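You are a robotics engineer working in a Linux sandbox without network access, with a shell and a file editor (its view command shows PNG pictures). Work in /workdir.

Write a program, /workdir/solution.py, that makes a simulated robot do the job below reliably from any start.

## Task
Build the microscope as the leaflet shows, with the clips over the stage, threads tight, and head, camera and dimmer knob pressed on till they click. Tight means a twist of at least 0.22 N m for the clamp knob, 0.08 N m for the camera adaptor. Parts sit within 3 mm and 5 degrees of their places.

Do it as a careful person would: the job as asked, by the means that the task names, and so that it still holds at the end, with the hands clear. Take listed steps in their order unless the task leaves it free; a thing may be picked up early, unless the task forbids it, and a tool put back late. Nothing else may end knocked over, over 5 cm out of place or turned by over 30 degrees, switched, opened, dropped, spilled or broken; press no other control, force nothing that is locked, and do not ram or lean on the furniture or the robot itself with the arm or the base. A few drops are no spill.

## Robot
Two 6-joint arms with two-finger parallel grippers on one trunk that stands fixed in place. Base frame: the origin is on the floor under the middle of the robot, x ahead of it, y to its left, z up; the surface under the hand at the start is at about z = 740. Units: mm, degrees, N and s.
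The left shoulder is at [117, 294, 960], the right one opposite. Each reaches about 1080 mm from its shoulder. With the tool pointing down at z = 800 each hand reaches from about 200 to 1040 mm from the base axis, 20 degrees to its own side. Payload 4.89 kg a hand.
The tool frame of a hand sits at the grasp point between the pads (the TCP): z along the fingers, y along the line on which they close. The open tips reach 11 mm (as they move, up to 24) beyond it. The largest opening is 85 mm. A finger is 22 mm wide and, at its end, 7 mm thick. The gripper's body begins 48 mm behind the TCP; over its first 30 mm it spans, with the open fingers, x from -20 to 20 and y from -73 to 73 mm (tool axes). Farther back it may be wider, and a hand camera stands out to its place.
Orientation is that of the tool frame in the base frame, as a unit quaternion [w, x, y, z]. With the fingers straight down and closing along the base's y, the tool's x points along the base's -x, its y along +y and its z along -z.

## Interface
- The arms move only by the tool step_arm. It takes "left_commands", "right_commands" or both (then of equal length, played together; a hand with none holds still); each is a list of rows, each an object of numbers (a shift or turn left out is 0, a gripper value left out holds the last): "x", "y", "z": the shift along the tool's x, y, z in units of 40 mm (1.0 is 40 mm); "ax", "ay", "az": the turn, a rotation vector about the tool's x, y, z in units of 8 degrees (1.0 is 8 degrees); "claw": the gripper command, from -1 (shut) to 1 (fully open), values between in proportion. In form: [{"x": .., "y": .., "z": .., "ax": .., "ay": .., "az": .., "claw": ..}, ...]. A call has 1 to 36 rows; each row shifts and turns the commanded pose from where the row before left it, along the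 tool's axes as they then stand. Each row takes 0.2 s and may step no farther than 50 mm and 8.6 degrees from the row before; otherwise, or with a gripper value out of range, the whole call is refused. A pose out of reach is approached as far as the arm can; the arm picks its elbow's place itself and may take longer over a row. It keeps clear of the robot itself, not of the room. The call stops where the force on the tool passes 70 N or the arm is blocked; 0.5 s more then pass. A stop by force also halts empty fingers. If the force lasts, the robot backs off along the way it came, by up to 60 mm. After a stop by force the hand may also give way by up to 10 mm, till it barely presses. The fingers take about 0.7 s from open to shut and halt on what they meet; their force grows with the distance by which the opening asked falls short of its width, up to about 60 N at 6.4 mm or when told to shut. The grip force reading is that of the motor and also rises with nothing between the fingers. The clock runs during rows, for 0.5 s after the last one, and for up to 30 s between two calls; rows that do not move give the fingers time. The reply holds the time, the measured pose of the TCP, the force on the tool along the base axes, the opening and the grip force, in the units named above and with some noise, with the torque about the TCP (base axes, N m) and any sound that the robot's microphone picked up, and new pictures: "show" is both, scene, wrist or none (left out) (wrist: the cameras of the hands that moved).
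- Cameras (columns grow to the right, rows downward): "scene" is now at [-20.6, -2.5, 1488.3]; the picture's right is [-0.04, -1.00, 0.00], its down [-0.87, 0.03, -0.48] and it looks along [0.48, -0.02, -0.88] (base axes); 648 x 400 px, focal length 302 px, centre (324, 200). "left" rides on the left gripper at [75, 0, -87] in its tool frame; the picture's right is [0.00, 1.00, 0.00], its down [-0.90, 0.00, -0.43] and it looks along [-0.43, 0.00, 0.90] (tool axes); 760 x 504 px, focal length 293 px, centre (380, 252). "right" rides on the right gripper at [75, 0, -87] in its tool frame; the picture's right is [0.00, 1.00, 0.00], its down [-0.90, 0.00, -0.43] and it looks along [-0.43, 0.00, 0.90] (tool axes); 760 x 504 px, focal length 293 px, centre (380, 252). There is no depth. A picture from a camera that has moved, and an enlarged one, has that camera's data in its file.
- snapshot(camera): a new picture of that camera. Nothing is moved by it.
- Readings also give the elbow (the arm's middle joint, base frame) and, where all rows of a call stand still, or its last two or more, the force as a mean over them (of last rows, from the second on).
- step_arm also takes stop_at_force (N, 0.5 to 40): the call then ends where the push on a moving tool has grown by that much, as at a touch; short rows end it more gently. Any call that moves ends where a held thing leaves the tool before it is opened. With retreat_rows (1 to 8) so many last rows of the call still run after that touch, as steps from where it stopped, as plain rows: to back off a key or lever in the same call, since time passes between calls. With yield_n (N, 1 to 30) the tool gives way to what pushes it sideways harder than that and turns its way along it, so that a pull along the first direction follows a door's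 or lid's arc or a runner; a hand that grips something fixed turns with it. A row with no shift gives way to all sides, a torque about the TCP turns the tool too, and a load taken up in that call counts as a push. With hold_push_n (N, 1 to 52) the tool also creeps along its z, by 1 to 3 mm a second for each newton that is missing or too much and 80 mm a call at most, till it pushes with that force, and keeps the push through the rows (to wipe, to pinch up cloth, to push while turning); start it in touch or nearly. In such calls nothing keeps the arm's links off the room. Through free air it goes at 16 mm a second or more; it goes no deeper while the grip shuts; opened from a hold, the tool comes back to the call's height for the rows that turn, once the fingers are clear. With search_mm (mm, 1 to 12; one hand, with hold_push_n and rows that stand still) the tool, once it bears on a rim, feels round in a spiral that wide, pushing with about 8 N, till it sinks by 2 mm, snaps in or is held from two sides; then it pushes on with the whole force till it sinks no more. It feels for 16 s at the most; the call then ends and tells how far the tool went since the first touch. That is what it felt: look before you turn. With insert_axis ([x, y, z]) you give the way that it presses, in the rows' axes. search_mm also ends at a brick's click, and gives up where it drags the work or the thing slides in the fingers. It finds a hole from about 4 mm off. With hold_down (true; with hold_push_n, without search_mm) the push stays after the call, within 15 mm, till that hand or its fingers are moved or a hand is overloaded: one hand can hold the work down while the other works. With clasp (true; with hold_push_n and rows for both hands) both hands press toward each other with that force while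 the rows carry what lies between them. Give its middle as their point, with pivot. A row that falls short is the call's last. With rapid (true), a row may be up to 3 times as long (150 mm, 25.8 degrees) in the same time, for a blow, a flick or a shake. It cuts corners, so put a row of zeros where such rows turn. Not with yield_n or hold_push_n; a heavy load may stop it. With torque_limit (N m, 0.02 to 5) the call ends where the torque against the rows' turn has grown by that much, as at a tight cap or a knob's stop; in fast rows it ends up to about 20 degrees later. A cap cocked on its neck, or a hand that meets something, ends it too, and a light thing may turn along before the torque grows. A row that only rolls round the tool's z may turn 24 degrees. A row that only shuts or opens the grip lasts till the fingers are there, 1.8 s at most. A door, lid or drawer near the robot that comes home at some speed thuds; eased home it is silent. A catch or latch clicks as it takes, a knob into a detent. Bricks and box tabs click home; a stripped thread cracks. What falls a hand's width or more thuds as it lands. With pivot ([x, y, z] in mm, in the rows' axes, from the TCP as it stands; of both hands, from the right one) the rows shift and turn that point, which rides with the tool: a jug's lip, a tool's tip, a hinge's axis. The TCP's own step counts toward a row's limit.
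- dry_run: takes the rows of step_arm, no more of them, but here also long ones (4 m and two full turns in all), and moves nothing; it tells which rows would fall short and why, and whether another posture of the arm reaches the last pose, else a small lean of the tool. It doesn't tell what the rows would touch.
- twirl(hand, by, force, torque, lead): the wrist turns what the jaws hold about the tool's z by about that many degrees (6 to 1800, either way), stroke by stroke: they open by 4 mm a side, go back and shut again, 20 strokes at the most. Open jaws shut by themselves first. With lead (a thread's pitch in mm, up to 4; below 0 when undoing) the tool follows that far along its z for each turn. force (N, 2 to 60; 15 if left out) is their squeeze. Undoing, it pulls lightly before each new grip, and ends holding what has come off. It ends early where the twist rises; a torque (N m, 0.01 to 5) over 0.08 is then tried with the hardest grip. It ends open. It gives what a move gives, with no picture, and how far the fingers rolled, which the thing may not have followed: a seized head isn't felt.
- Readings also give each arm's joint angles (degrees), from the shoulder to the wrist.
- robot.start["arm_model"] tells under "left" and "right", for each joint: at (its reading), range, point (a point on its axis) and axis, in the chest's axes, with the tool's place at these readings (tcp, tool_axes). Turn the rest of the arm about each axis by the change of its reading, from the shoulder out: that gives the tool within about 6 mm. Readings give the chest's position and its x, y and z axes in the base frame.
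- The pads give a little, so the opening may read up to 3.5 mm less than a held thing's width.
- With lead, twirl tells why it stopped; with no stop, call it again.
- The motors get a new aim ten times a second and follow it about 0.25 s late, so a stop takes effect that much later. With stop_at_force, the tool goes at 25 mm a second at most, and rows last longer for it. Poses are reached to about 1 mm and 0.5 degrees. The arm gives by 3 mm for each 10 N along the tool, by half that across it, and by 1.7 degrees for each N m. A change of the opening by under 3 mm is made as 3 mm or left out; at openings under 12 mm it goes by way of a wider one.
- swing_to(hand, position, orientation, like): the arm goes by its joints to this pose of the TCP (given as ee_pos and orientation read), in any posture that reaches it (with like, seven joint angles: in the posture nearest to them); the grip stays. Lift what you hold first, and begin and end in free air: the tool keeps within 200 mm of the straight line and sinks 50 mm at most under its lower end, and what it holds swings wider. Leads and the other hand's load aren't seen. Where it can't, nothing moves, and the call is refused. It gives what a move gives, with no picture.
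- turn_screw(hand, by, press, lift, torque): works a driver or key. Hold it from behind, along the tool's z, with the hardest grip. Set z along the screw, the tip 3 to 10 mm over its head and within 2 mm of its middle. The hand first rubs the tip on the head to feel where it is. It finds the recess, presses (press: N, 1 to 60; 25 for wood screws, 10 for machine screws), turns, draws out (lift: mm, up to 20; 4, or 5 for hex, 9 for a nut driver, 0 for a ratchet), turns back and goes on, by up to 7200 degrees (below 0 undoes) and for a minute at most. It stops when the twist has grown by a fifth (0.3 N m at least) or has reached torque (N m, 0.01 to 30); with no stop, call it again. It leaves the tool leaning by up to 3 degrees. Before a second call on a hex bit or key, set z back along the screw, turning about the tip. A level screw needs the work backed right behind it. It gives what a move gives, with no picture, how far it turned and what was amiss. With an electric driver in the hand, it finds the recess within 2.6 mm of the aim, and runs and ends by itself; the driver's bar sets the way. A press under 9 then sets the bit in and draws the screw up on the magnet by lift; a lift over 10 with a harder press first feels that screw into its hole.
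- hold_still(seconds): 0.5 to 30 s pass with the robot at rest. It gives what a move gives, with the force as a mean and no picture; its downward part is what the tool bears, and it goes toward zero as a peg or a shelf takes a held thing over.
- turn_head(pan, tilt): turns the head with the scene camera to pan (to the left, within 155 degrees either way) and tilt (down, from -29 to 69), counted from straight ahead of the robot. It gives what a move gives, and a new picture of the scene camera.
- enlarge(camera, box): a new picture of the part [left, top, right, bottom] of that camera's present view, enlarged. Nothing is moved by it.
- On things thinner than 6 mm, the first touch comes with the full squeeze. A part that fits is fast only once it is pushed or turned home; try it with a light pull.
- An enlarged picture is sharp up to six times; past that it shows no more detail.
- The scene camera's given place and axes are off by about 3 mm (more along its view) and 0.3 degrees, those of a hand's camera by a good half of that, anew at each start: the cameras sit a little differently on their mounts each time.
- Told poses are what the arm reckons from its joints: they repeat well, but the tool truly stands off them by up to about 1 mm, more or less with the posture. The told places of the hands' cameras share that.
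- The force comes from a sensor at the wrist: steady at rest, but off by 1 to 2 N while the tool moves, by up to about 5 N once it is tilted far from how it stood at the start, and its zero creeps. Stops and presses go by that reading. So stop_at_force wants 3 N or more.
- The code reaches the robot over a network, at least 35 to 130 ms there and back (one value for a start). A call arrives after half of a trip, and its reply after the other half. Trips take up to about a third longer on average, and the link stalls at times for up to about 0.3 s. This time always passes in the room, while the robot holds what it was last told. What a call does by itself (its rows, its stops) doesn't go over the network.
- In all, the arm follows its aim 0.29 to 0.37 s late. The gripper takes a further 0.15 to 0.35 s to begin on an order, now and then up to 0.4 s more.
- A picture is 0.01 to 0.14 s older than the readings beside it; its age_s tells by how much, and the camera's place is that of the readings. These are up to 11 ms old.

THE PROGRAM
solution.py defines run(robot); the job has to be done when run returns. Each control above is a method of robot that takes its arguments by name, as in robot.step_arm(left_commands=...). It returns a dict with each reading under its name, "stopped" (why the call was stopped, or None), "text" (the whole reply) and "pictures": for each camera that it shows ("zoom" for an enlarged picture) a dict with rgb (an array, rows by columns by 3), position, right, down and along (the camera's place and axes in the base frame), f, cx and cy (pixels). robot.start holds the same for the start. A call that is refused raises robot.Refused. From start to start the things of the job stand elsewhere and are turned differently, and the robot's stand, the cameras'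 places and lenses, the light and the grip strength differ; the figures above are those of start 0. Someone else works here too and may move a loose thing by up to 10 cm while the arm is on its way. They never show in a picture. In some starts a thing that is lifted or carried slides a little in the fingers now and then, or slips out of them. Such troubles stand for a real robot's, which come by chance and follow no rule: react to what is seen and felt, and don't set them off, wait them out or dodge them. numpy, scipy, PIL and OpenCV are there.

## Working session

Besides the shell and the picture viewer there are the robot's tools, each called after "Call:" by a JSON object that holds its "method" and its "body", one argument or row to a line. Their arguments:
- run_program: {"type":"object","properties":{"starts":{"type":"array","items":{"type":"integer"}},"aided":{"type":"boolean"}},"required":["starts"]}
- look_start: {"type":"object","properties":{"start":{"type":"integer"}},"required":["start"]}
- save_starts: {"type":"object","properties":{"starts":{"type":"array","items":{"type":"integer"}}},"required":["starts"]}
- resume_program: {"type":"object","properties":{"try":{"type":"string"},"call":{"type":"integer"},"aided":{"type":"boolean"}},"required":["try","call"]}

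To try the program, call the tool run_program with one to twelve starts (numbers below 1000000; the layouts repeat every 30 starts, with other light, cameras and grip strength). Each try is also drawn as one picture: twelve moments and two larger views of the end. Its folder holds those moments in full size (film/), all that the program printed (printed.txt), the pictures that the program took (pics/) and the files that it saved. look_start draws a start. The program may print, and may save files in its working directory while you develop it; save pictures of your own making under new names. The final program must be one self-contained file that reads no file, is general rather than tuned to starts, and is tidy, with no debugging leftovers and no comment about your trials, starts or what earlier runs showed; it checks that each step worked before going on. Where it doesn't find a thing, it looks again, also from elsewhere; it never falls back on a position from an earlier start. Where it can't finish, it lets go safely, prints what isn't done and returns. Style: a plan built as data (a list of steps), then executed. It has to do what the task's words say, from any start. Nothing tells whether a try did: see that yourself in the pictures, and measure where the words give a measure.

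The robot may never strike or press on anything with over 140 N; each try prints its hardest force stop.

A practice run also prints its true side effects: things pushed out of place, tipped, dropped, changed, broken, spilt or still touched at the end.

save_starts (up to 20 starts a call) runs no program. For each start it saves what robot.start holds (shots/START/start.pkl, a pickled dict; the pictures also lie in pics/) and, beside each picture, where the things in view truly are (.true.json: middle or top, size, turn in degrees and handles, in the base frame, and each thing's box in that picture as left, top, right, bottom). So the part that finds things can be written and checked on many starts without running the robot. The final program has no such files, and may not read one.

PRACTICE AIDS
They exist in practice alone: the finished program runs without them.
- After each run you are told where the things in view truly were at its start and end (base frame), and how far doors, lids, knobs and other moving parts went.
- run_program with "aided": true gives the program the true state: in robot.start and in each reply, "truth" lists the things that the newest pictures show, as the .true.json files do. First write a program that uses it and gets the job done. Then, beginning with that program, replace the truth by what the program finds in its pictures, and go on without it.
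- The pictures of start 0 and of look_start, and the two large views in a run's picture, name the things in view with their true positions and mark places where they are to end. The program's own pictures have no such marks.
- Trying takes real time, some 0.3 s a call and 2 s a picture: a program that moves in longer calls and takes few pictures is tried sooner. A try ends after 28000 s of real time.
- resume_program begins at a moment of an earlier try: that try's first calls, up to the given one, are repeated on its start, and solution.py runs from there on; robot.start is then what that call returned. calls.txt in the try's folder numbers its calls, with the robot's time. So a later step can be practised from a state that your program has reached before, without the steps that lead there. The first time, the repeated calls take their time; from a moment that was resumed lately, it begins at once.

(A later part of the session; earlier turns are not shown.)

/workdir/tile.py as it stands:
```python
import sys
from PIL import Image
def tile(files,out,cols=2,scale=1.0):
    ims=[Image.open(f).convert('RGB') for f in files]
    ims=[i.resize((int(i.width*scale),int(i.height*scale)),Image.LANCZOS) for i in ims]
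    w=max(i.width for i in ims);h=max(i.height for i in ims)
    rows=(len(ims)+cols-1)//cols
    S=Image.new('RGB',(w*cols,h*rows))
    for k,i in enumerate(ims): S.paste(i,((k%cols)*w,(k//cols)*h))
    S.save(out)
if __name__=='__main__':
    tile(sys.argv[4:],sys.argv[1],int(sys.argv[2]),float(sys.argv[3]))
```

View /workdir/tmp/a.png

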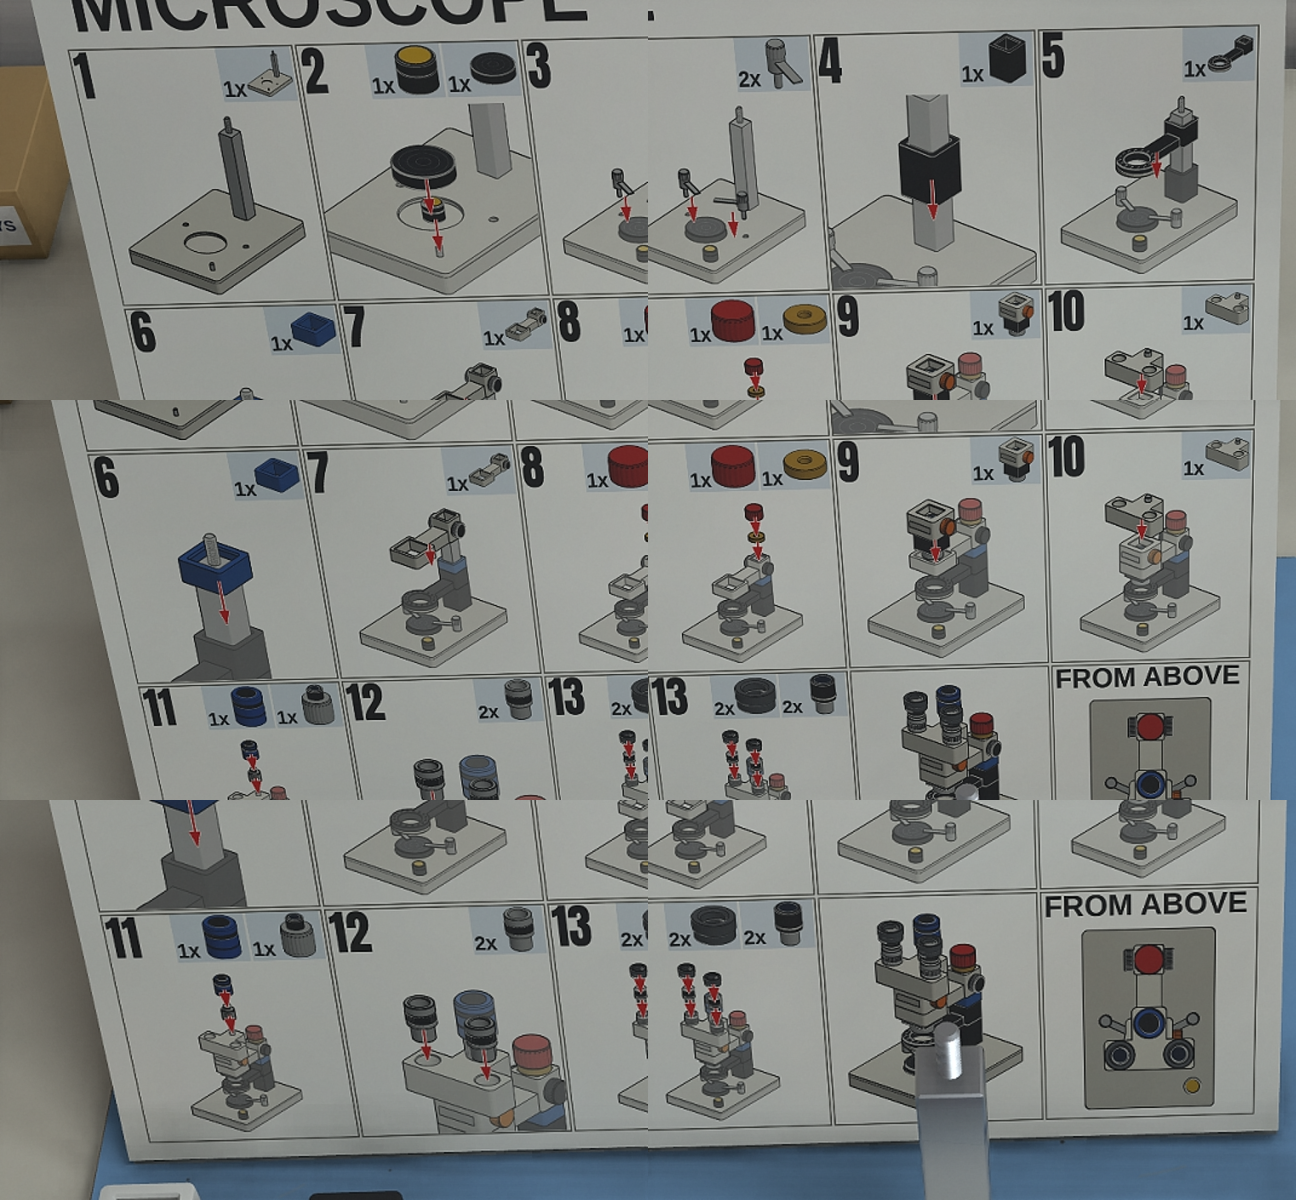

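View /workdir/tmp/b.png

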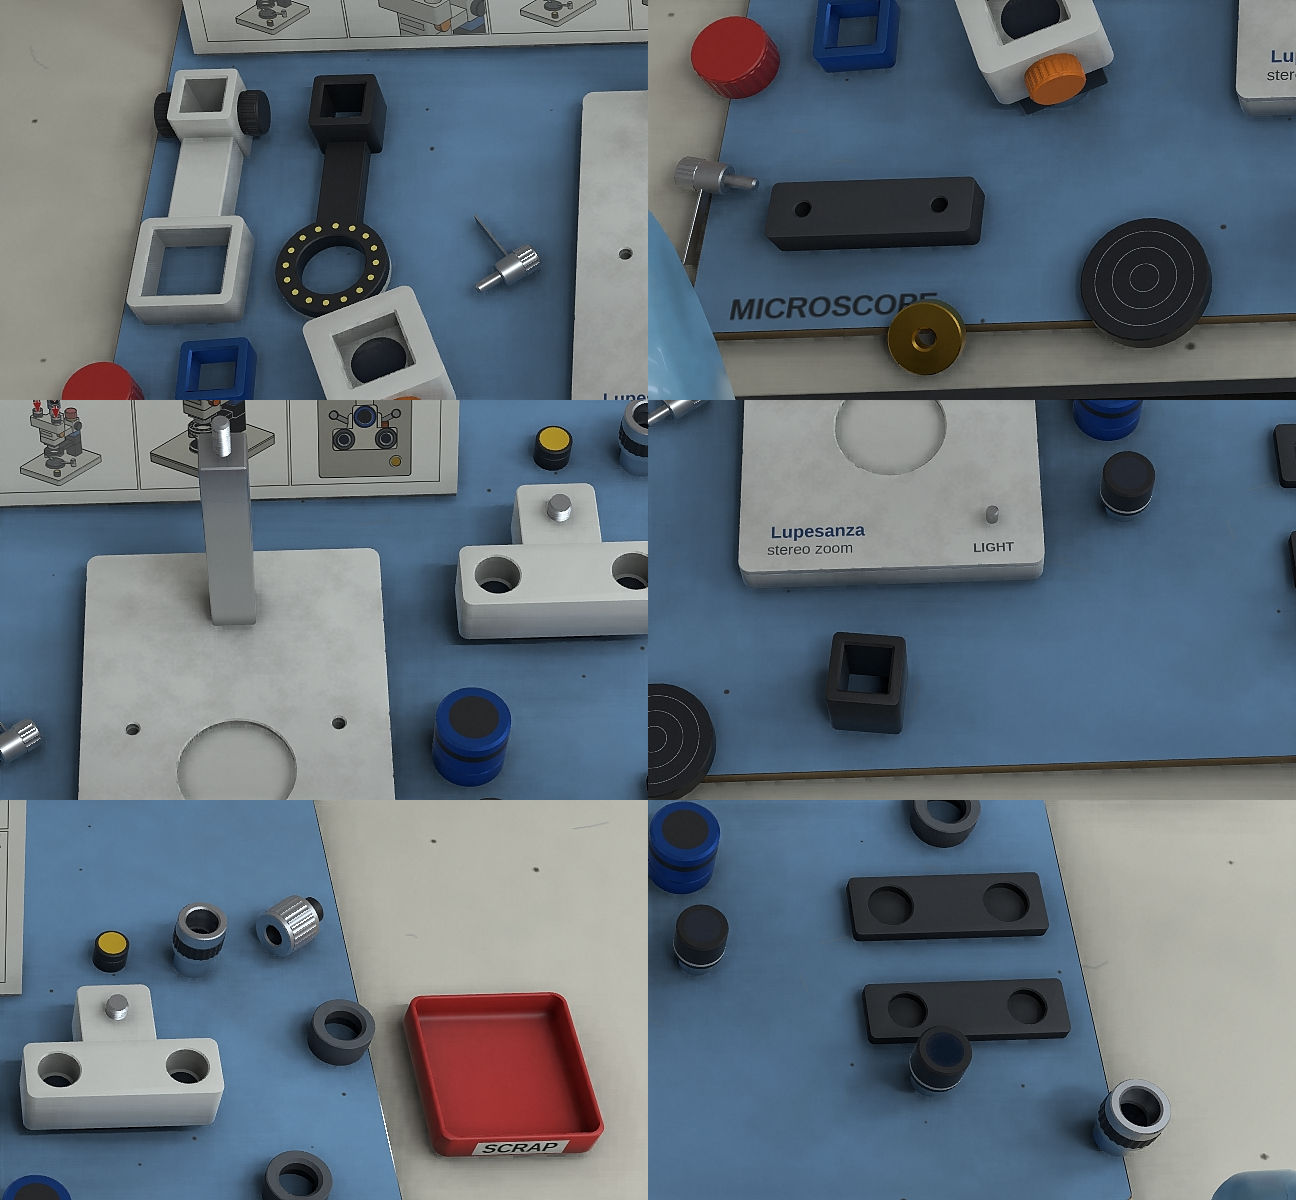

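```bash
cd /workdir; python3 -c "
import json,collections
D=collections.defaultdict(list)
for s in range(20):
    d=json.load(open(f'shots/{s}/pics/000_scene.true.json'))
    for t in d['things']:
        D[t['name']].append((s,t))
for n,l in D.items():
    print(n,l[0][1]['size'],len(l))
    print('   ',' | '.join(f\"{s}:{int(t['centre'][0])},{int(t['centre'][1])},{int(t['centre'][2])} y{int(t['yaw'])} t{t['tilt']}\" for s,t in l))
"
python3 tile.py tmp/a.png 3 1 shots/{2,3,4,5,6,7,8,9,10}/pics/000_scene.png
```

```text
stage plate [56.0, 56.0, 12.0] 20
    0:235,138,756 y-40 t0 | 1:380,210,756 y-90 t0 | 2:282,-191,756 y-53 t0 | 3:379,60,756 y166 t0 | 4:409,67,756 y-18 t0 | 5:333,-52,756 y136 t0 | 6:418,5,756 y80 t0 | 7:380,110,756 y-90 t0 | 8:240,263,756 y-74 t0 | 9:308,86,756 y94 t0 | 10:262,171,756 y161 t0 | 11:361,110,756 y-136 t0 | 12:280,110,756 y-90 t0 | 13:380,160,756 y-90 t0 | 14:444,172,756 y-117 t0 | 15:386,336,756 y-19 t0 | 16:331,134,756 y-30 t0 | 17:380,160,756 y-90 t0 | 18:290,127,756 y-152 t0 | 19:358,174,756 y64 t0
stage clip [14.0, 47.0, 36.0] 40
    0:275,337,752 y-12 t90 | 0:433,148,756 y-145 t90 | 1:322,189,753 y58 t90 | 1:450,353,756 y-64 t90 | 2:354,196,756 y83 t90 | 2:289,-92,756 y27 t90 | 3:380,264,746 y40 t90 | 3:498,191,756 y-179 t90 | 4:408,333,755 y-73 t90 | 4:456,261,756 y99 t90 | 5:318,137,752 y23 t128 | 5:540,118,756 y111 t90 | 6:388,238,755 y-116 t90 | 6:503,240,754 y-72 t90 | 7:421,243,756 y-21 t90 | 7:437,204,756 y6 t90 | 8:247,196,756 y88 t90 | 8:238,335,756 y-125 t90 | 9:273,229,755 y-78 t90 | 9:354,191,756 y-47 t90 | 10:549,355,756 y-74 t90 | 10:310,282,756 y3 t90 | 11:475,303,756 y114 t90 | 11:470,167,756 y128 t90 | 12:259,286,757 y-109 t90 | 12:231,47,756 y-79 t90 | 13:381,343,753 y-95 t18 | 13:465,262,756 y-10 t90 | 14:384,272,756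 y-79 t90 | 14:454,242,756 y-75 t90 | 15:474,252,756 y-2 t90 | 15:389,168,756 y92 t90 | 16:356,223,756 y-117 t90 | 16:240,321,746 y-70 t90 | 17:373,395,746 y-89 t90 | 17:326,179,753 y-29 t18 | 18:390,266,756 y30 t90 | 18:413,100,756 y-137 t90 | 19:308,328,756 y-167 t90 | 19:280,59,753 y-43 t18
long spacer [34.0, 34.0, 40.0] 20
    0:256,37,770 y83 t0 | 1:460,200,770 y-90 t0 | 2:410,50,770 y-90 t0 | 3:389,-19,770 y-119 t0 | 4:457,179,770 y-164 t0 | 5:439,173,770 y-10 t0 | 6:469,193,770 y-92 t0 | 7:462,143,770 y-95 t0 | 8:332,367,770 y64 t0 | 9:483,-220,770 y-38 t0 | 10:360,200,770 y-90 t0 | 11:507,-121,770 y-166 t0 | 12:324,270,770 y44 t0 | 13:460,150,770 y-90 t0 | 14:372,23,770 y19 t0 | 15:331,62,770 y17 t0 | 16:527,109,770 y56 t0 | 17:460,-86,770 y108 t0 | 18:372,-201,770 y86 t0 | 19:403,308,770 y95 t0
short spacer [34.0, 34.0, 16.0] 20
    0:363,282,758 y93 t0 | 1:326,297,758 y142 t0 | 2:371,100,758 y176 t0 | 3:628,41,758 y-72 t0 | 4:602,147,758 y-88 t0 | 5:450,282,758 y84 t0 | 6:403,-79,758 y4 t0 | 7:314,132,756 y-173 t28 | 8:331,260,758 y-101 t0 | 9:279,154,758 y30 t0 | 10:435,200,758 y-90 t0 | 11:535,150,758 y-90 t0 | 12:421,109,758 y0 t0 | 13:535,150,758 y-90 t0 | 14:525,149,758 y-162 t0 | 15:377,8,758 y-13 t0 | 16:446,89,758 y100 t0 | 17:499,160,758 y-15 t0 | 18:488,87,758 y165 t0 | 19:283,250,758 y-31 t0
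ring light [58.0, 141.0, 28.0] 20
    0:467,230,764 y-90 t0 | 1:566,280,764 y-90 t0 | 2:516,130,764 y-90 t0 | 3:616,130,764 y-90 t0 | 4:616,230,764 y-90 t0 | 5:566,180,764 y-90 t0 | 6:616,130,764 y-90 t0 | 7:566,180,764 y-90 t0 | 8:466,330,764 y-90 t0 | 9:516,130,764 y-90 t0 | 10:407,275,764 y-77 t0 | 11:566,230,764 y-90 t0 | 12:466,180,764 y-90 t0 | 13:566,230,764 y-90 t0 | 14:642,342,764 y-167 t0 | 15:566,230,764 y-90 t0 | 16:466,180,764 y-90 t0 | 17:566,230,764 y-90 t0 | 18:516,180,764 y-90 t0 | 19:490,162,764 y-90 t0
focus arm [56.0, 139.0, 36.0] 20
    0:468,303,768 y-90 t0 | 1:567,353,768 y-90 t0 | 2:528,242,768 y-69 t16 | 3:630,244,768 y47 t9 | 4:516,349,766 y-95 t15 | 5:567,253,768 y-90 t0 | 6:617,203,768 y-90 t0 | 7:551,266,768 y78 t0 | 8:468,459,766 y156 t6 | 9:532,225,768 y70 t0 | 10:434,388,768 y-115 t0 | 11:567,303,768 y-90 t0 | 12:467,253,768 y-90 t0 | 13:567,303,768 y-90 t0 | 14:504,326,768 y-65 t0 | 15:541,337,768 y123 t0 | 16:467,253,768 y-90 t0 | 17:567,303,768 y-90 t0 | 18:517,253,768 y-90 t0 | 19:528,323,768 y81 t0
column washer [32.0, 32.0, 8.0] 20
    0:215,233,752 y-160 t32 | 1:364,79,754 y108 t0 | 2:292,60,754 y60 t0 | 3:506,98,754 y-143 t0 | 4:674,162,754 y-29 t0 | 5:469,85,754 y6 t0 | 6:542,41,754 y-29 t0 | 7:610,100,754 y-90 t0 | 8:510,250,754 y-90 t0 | 9:560,50,754 y-90 t0 | 10:520,210,754 y16 t0 | 11:622,142,754 y-95 t0 | 12:330,191,754 y-152 t0 | 13:461,203,754 y167 t0 | 14:625,154,754 y154 t0 | 15:626,162,754 y10 t0 | 16:273,-4,754 y45 t0 | 17:446,322,754 y123 t0 | 18:560,100,754 y-90 t0 | 19:401,254,754 y-161 t0
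zoom body [65.0, 54.0, 74.0] 20
    0:335,184,787 y-157 t0 | 1:472,-79,787 y63 t0 | 2:395,-224,787 y0 t0 | 3:403,-112,787 y61 t0 | 4:407,-130,787 y-150 t0 | 5:445,-171,787 y-90 t0 | 6:485,-207,787 y-67 t0 | 7:445,-171,787 y-90 t0 | 8:315,-24,787 y35 t0 | 9:308,-41,787 y93 t0 | 10:341,-56,787 y-50 t0 | 11:434,-106,787 y-66 t0 | 12:245,-39,787 y-29 t0 | 13:445,-121,787 y-90 t0 | 14:495,-120,787 y-90 t0 | 15:493,-125,787 y-138 t0 | 16:345,-171,787 y-90 t0 | 17:700,-190,787 y-61 t0 | 18:289,24,787 y138 t0 | 19:395,-121,787 y-90 t0
eye tube [28.0, 28.0, 38.0] 40
    0:253,-288,769 y129 t0 | 0:595,-197,769 y-166 t0 | 1:708,-106,769 y-65 t0 | 1:451,-180,769 y89 t0 | 2:621,-333,769 y-92 t0 | 2:460,-286,769 y-35 t0 | 3:725,-315,769 y6 t0 | 3:394,-280,769 y160 t0 | 4:727,-186,769 y114 t0 | 4:526,-122,769 y-167 t0 | 5:388,-197,769 y164 t0 | 5:540,-223,769 y61 t0 | 6:667,-351,769 y-133 t0 | 6:731,-299,769 y98 t0 | 7:546,-302,769 y-82 t0 | 7:520,-208,769 y143 t0 | 8:233,71,769 y54 t0 | 8:237,-130,769 y11 t0 | 9:323,-380,769 y135 t0 | 9:651,-346,769 y-110 t0 | 10:442,-68,769 y15 t0 | 10:408,-272,754 y172 t79 | 11:455,-337,754 y-4 t90 | 11:576,-182,769 y165 t0 | 12:339,-139,769 y127 t0 | 12:503,-334,769 y8 t0 | 13:367,-89,769 y-113 t0 | 13:480,-255,771 y-90 t0 | 14:416,-90,769 y143 t0 | 14:410,-323,754 y17 t79 | 15:534,-201,769 y140 t0 | 15:618,-251,769 y9 t0 | 16:436,-214,769 y145 t0 | 16:433,-155,769 y45 t0 | 17:331,39,769 y74 t0 | 17:700,-270,769 y26 t0 | 18:433,-165,769 y-10 t0 | 18:337,-134,769 y50 t0 | 19:470,-149,769 y-19 t0 | 19:636,-270,769 y-152 t0
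eyepiece [26.0, 26.0, 37.0] 40
    0:355,-93,768 y174 t0 | 0:285,-202,768 y-143 t0 | 1:374,-16,768 y-83 t0 | 1:375,-182,768 y149 t0 | 2:464,-218,768 y-107 t0 | 2:325,-283,768 y-112 t0 | 3:625,-327,768 y9 t0 | 3:460,-437,753 y15 t90 | 4:612,-256,768 y-26 t0 | 4:470,-255,770 y-90 t0 | 5:420,-245,770 y-90 t0 | 5:508,-151,768 y140 t0 | 6:403,-278,768 y-20 t0 | 6:572,-181,768 y-4 t0 | 7:420,-245,770 y-90 t0 | 7:390,-385,753 y13 t90 | 8:241,-77,768 y12 t0 | 8:403,-39,768 y-134 t0 | 9:504,-336,768 y-65 t0 | 9:416,-186,768 y148 t0 | 10:259,17,768 y-134 t0 | 10:591,-84,768 y-55 t0 | 11:385,-262,768 y171 t0 | 11:586,-232,768 y130 t0 | 12:406,-151,768 y-172 t0 | 12:252,-215,768 y-159 t0 | 13:720,-134,768 y-76 t0 | 13:638,-269,768 y-36 t0 | 14:718,-256,768 y-167 t0 | 14:498,-284,768 y-111 t0 | 15:324,-56,768 y-36 t0 | 15:675,-273,768 y-35 t0 | 16:523,-322,768 y-2 t0 | 16:211,-33,758 y95 t0 | 17:452,-163,768 y123 t0 | 17:516,-148,768 y-24 t0 | 18:478,-146,768 y174 t0 | 18:277,-225,768 y179 t0 | 19:296,-266,768 y-71 t0 | 19:397,-374,753 y-47 t90
eye cup [35.0, 35.0, 18.0] 40
    0:434,-231,759 y93 t0 | 0:535,-272,759 y157 t0 | 1:311,7,756 y-129 t28 | 1:362,-131,759 y-94 t0 | 2:287,-388,759 y38 t0 | 2:477,-379,759 y-9 t0 | 3:362,-355,756 y161 t30 | 3:486,-216,759 y149 t0 | 4:583,-140,759 y133 t0 | 4:375,-224,759 y89 t0 | 5:319,-347,754 y32 t21 | 5:313,-166,756 y82 t33 | 6:361,-217,755 y-98 t27 | 6:364,-380,755 y-37 t26 | 7:360,-210,759 y-90 t0 | 7:360,-280,759 y-90 t0 | 8:214,-4,757 y-57 t38 | 8:237,-184,759 y-1 t0 | 9:479,-280,759 y-119 t0 | 9:310,-330,759 y-90 t0 | 10:284,-136,759 y106 t0 | 10:232,-195,759 y-132 t0 | 11:326,-161,759 y81 t0 | 11:323,-265,759 y-77 t0 | 12:211,-123,755 y16 t27 | 12:277,-261,759 y-98 t0 | 13:577,-232,759 y-121 t0 | 13:360,-230,759 y-90 t0 | 14:558,-288,759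 y160 t0 | 14:363,-217,756 y154 t33 | 15:465,-299,755 y-83 t26 | 15:321,-293,755 y152 t23 | 16:223,-264,759 y-165 t0 | 16:246,-332,759 y24 t0 | 17:311,-150,756 y-78 t28 | 17:314,-90,757 y-79 t36 | 18:465,-220,759 y-151 t0 | 18:276,-168,759 y-142 t0 | 19:263,-216,756 y-92 t33 | 19:476,-93,759 y62 t0
dimmer knob [20.0, 20.0, 15.0] 20
    0:600,-149,757 y22 t0 | 1:331,-62,757 y52 t0 | 2:300,-44,757 y52 t0 | 3:556,-255,757 y98 t0 | 4:437,2,757 y13 t0 | 5:465,-358,750 y-1 t90 | 6:359,-161,752 y110 t35 | 7:340,-132,757 y117 t0 | 8:446,-7,757 y176 t0 | 9:388,-257,757 y39 t0 | 10:200,-117,750 y-96 t90 | 11:434,141,757 y158 t0 | 12:594,-172,757 y88 t0 | 13:310,-243,752 y-155 t36 | 14:563,-127,757 y59 t0 | 15:542,-277,757 y120 t0 | 16:209,8,752 y-104 t35 | 17:585,152,757 y-92 t0 | 18:294,-350,752 y-15 t38 | 19:336,-102,757 y-132 t0
```

View /workdir/tmp/a.png

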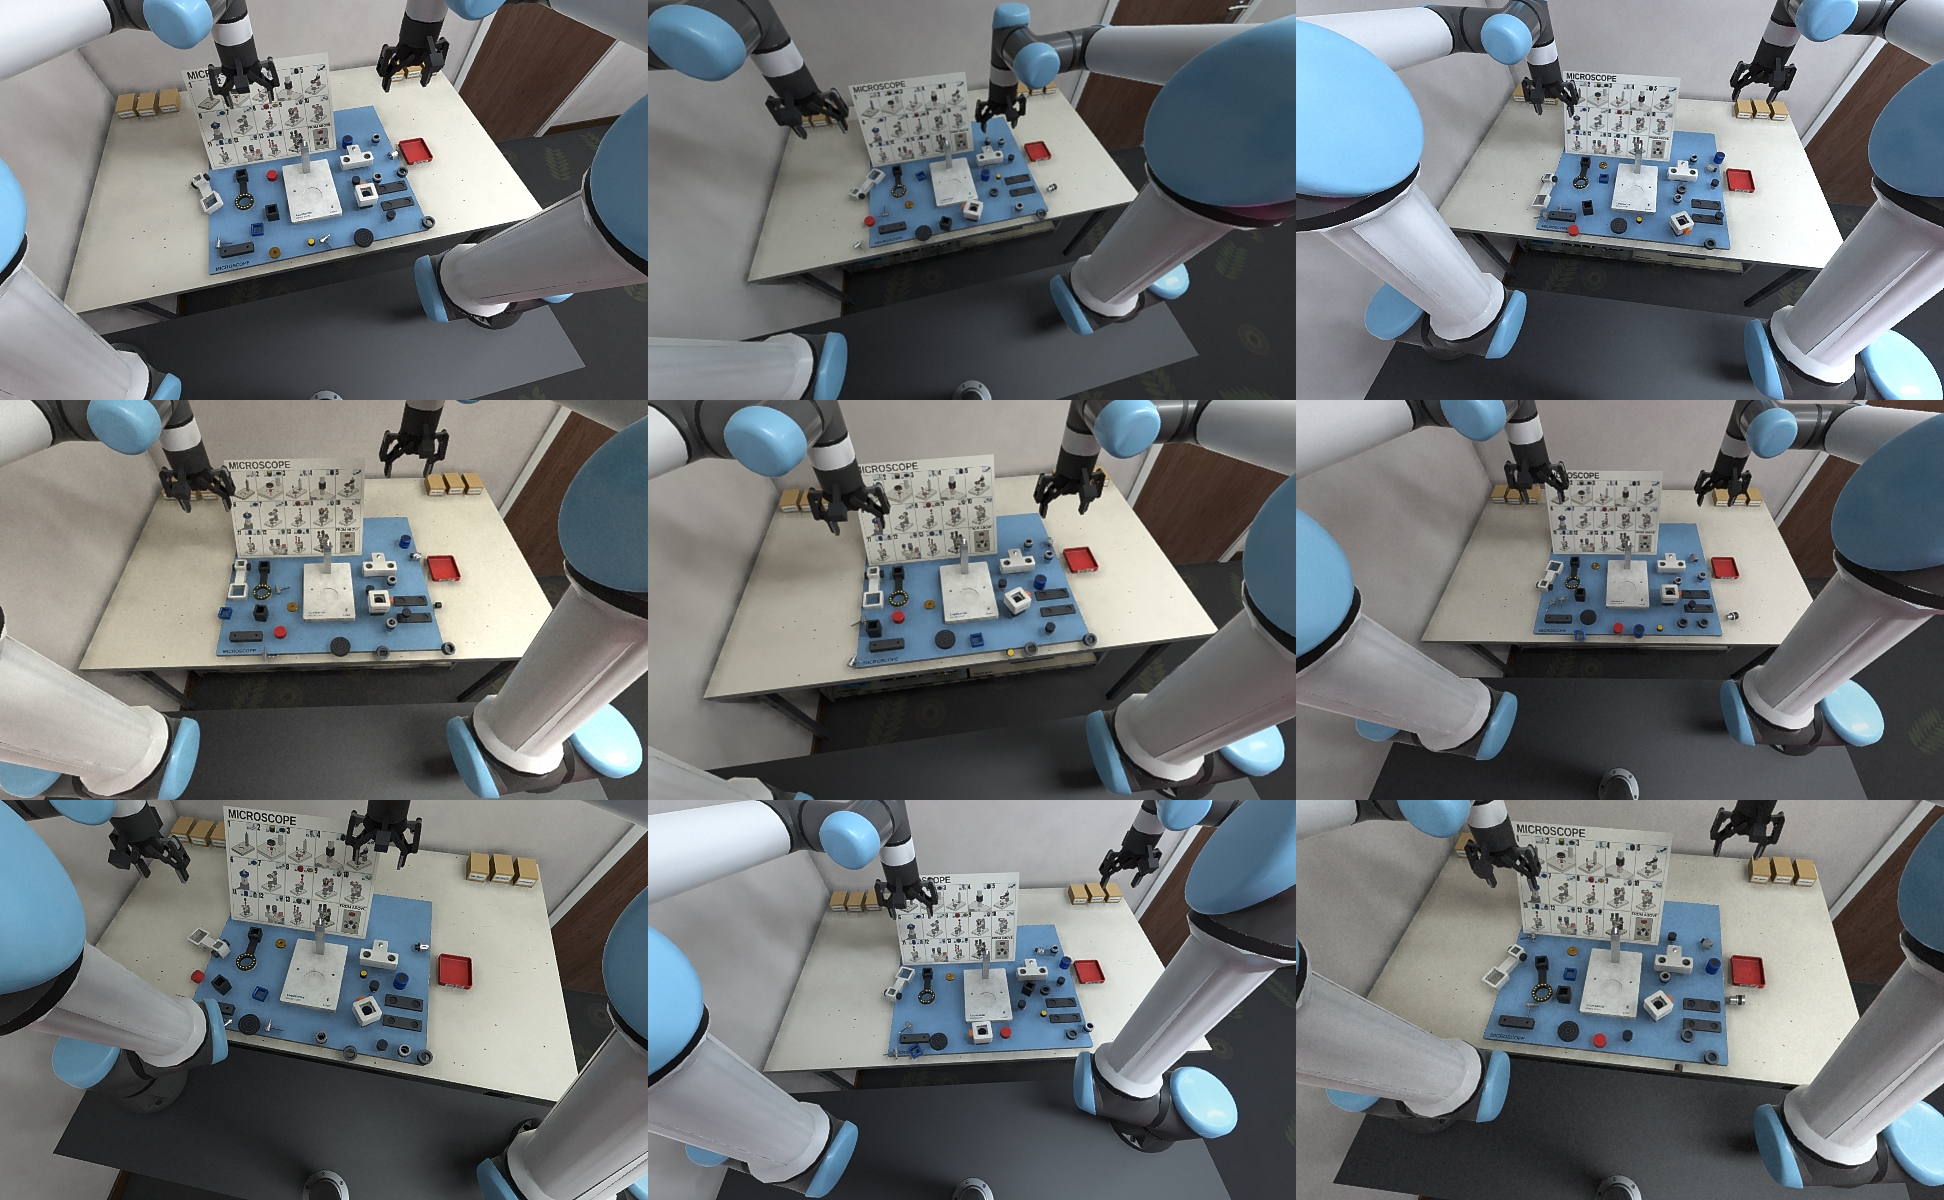

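```bash
cd /workdir; python3 -V; pip list 2>/dev/null | head -40; which gcc g++ clang; lscpu | grep -E "Model name|MHz|Flags" | cut -c1-300
cat > solution.py <<'EOF'
import numpy as np, time, os, sys, cv2, scipy
from scipy.spatial.transform import Rotation as Rot
def run(robot):
    print(sys.version, os.cpu_count(), os.getcwd(), np.__version__, cv2.__version__, scipy.__version__)
    t0=time.time(); print("wall", t0)
    a=np.random.rand(2000000); c=time.process_time()
    for i in range(20): b=np.sqrt(a)*a+1
    print("bench", time.process_time()-c)
    r=robot.start
    lp=np.array(r["left_ee_pos"]); rp=np.array(r["right_ee_pos"])
    dl=np.array([450,520,1150])-lp; dr=np.array([450,-520,1150])-rp
    n=14
    row=lambda d:{"x":-d[0]/40/n,"y":d[1]/40/n,"z":-d[2]/40/n}
    r=robot.step_arm(left_commands=[row(dl)]*n,right_commands=[row(dr)]*n)
    print(time.time()-t0, r["t"], r["left_ee_pos"], r["right_ee_pos"])
    r=robot.turn_head(pan=0,tilt=52)
    print(time.time()-t0, r["t"])
    p=r["pictures"]["scene"]
    tr=[t for t in robot.start["truth"] if t["name"]=="ring light"]
    r=robot.enlarge(camera="scene",box=[190,60,420,200])
    print(time.time()-t0)
    r=robot.hold_still(seconds=10)
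    print(time.time()-t0, r["t"])
    for k in range(4):
        r=robot.step_arm(left_commands=[{"x":0.005}])
        print(time.time()-t0, r["t"], r["left_ee_pos"], r["left_orientation"])
    r=robot.snapshot(camera="left")
    print(time.time()-t0, r.keys())
    print(robot.dry_run(left_commands=[{"x":-20}]))
EOF
```

```text
Python 3.13.15
which: no gcc in (/usr/local/sbin:/usr/local/bin:/usr/sbin:/usr/bin:/sbin:/bin)
which: no g++ in (/usr/local/sbin:/usr/local/bin:/usr/sbin:/usr/bin:/sbin:/bin)
which: no clang in (/usr/local/sbin:/usr/local/bin:/usr/sbin:/usr/bin:/sbin:/bin)
bash: lscpu: command not found
```

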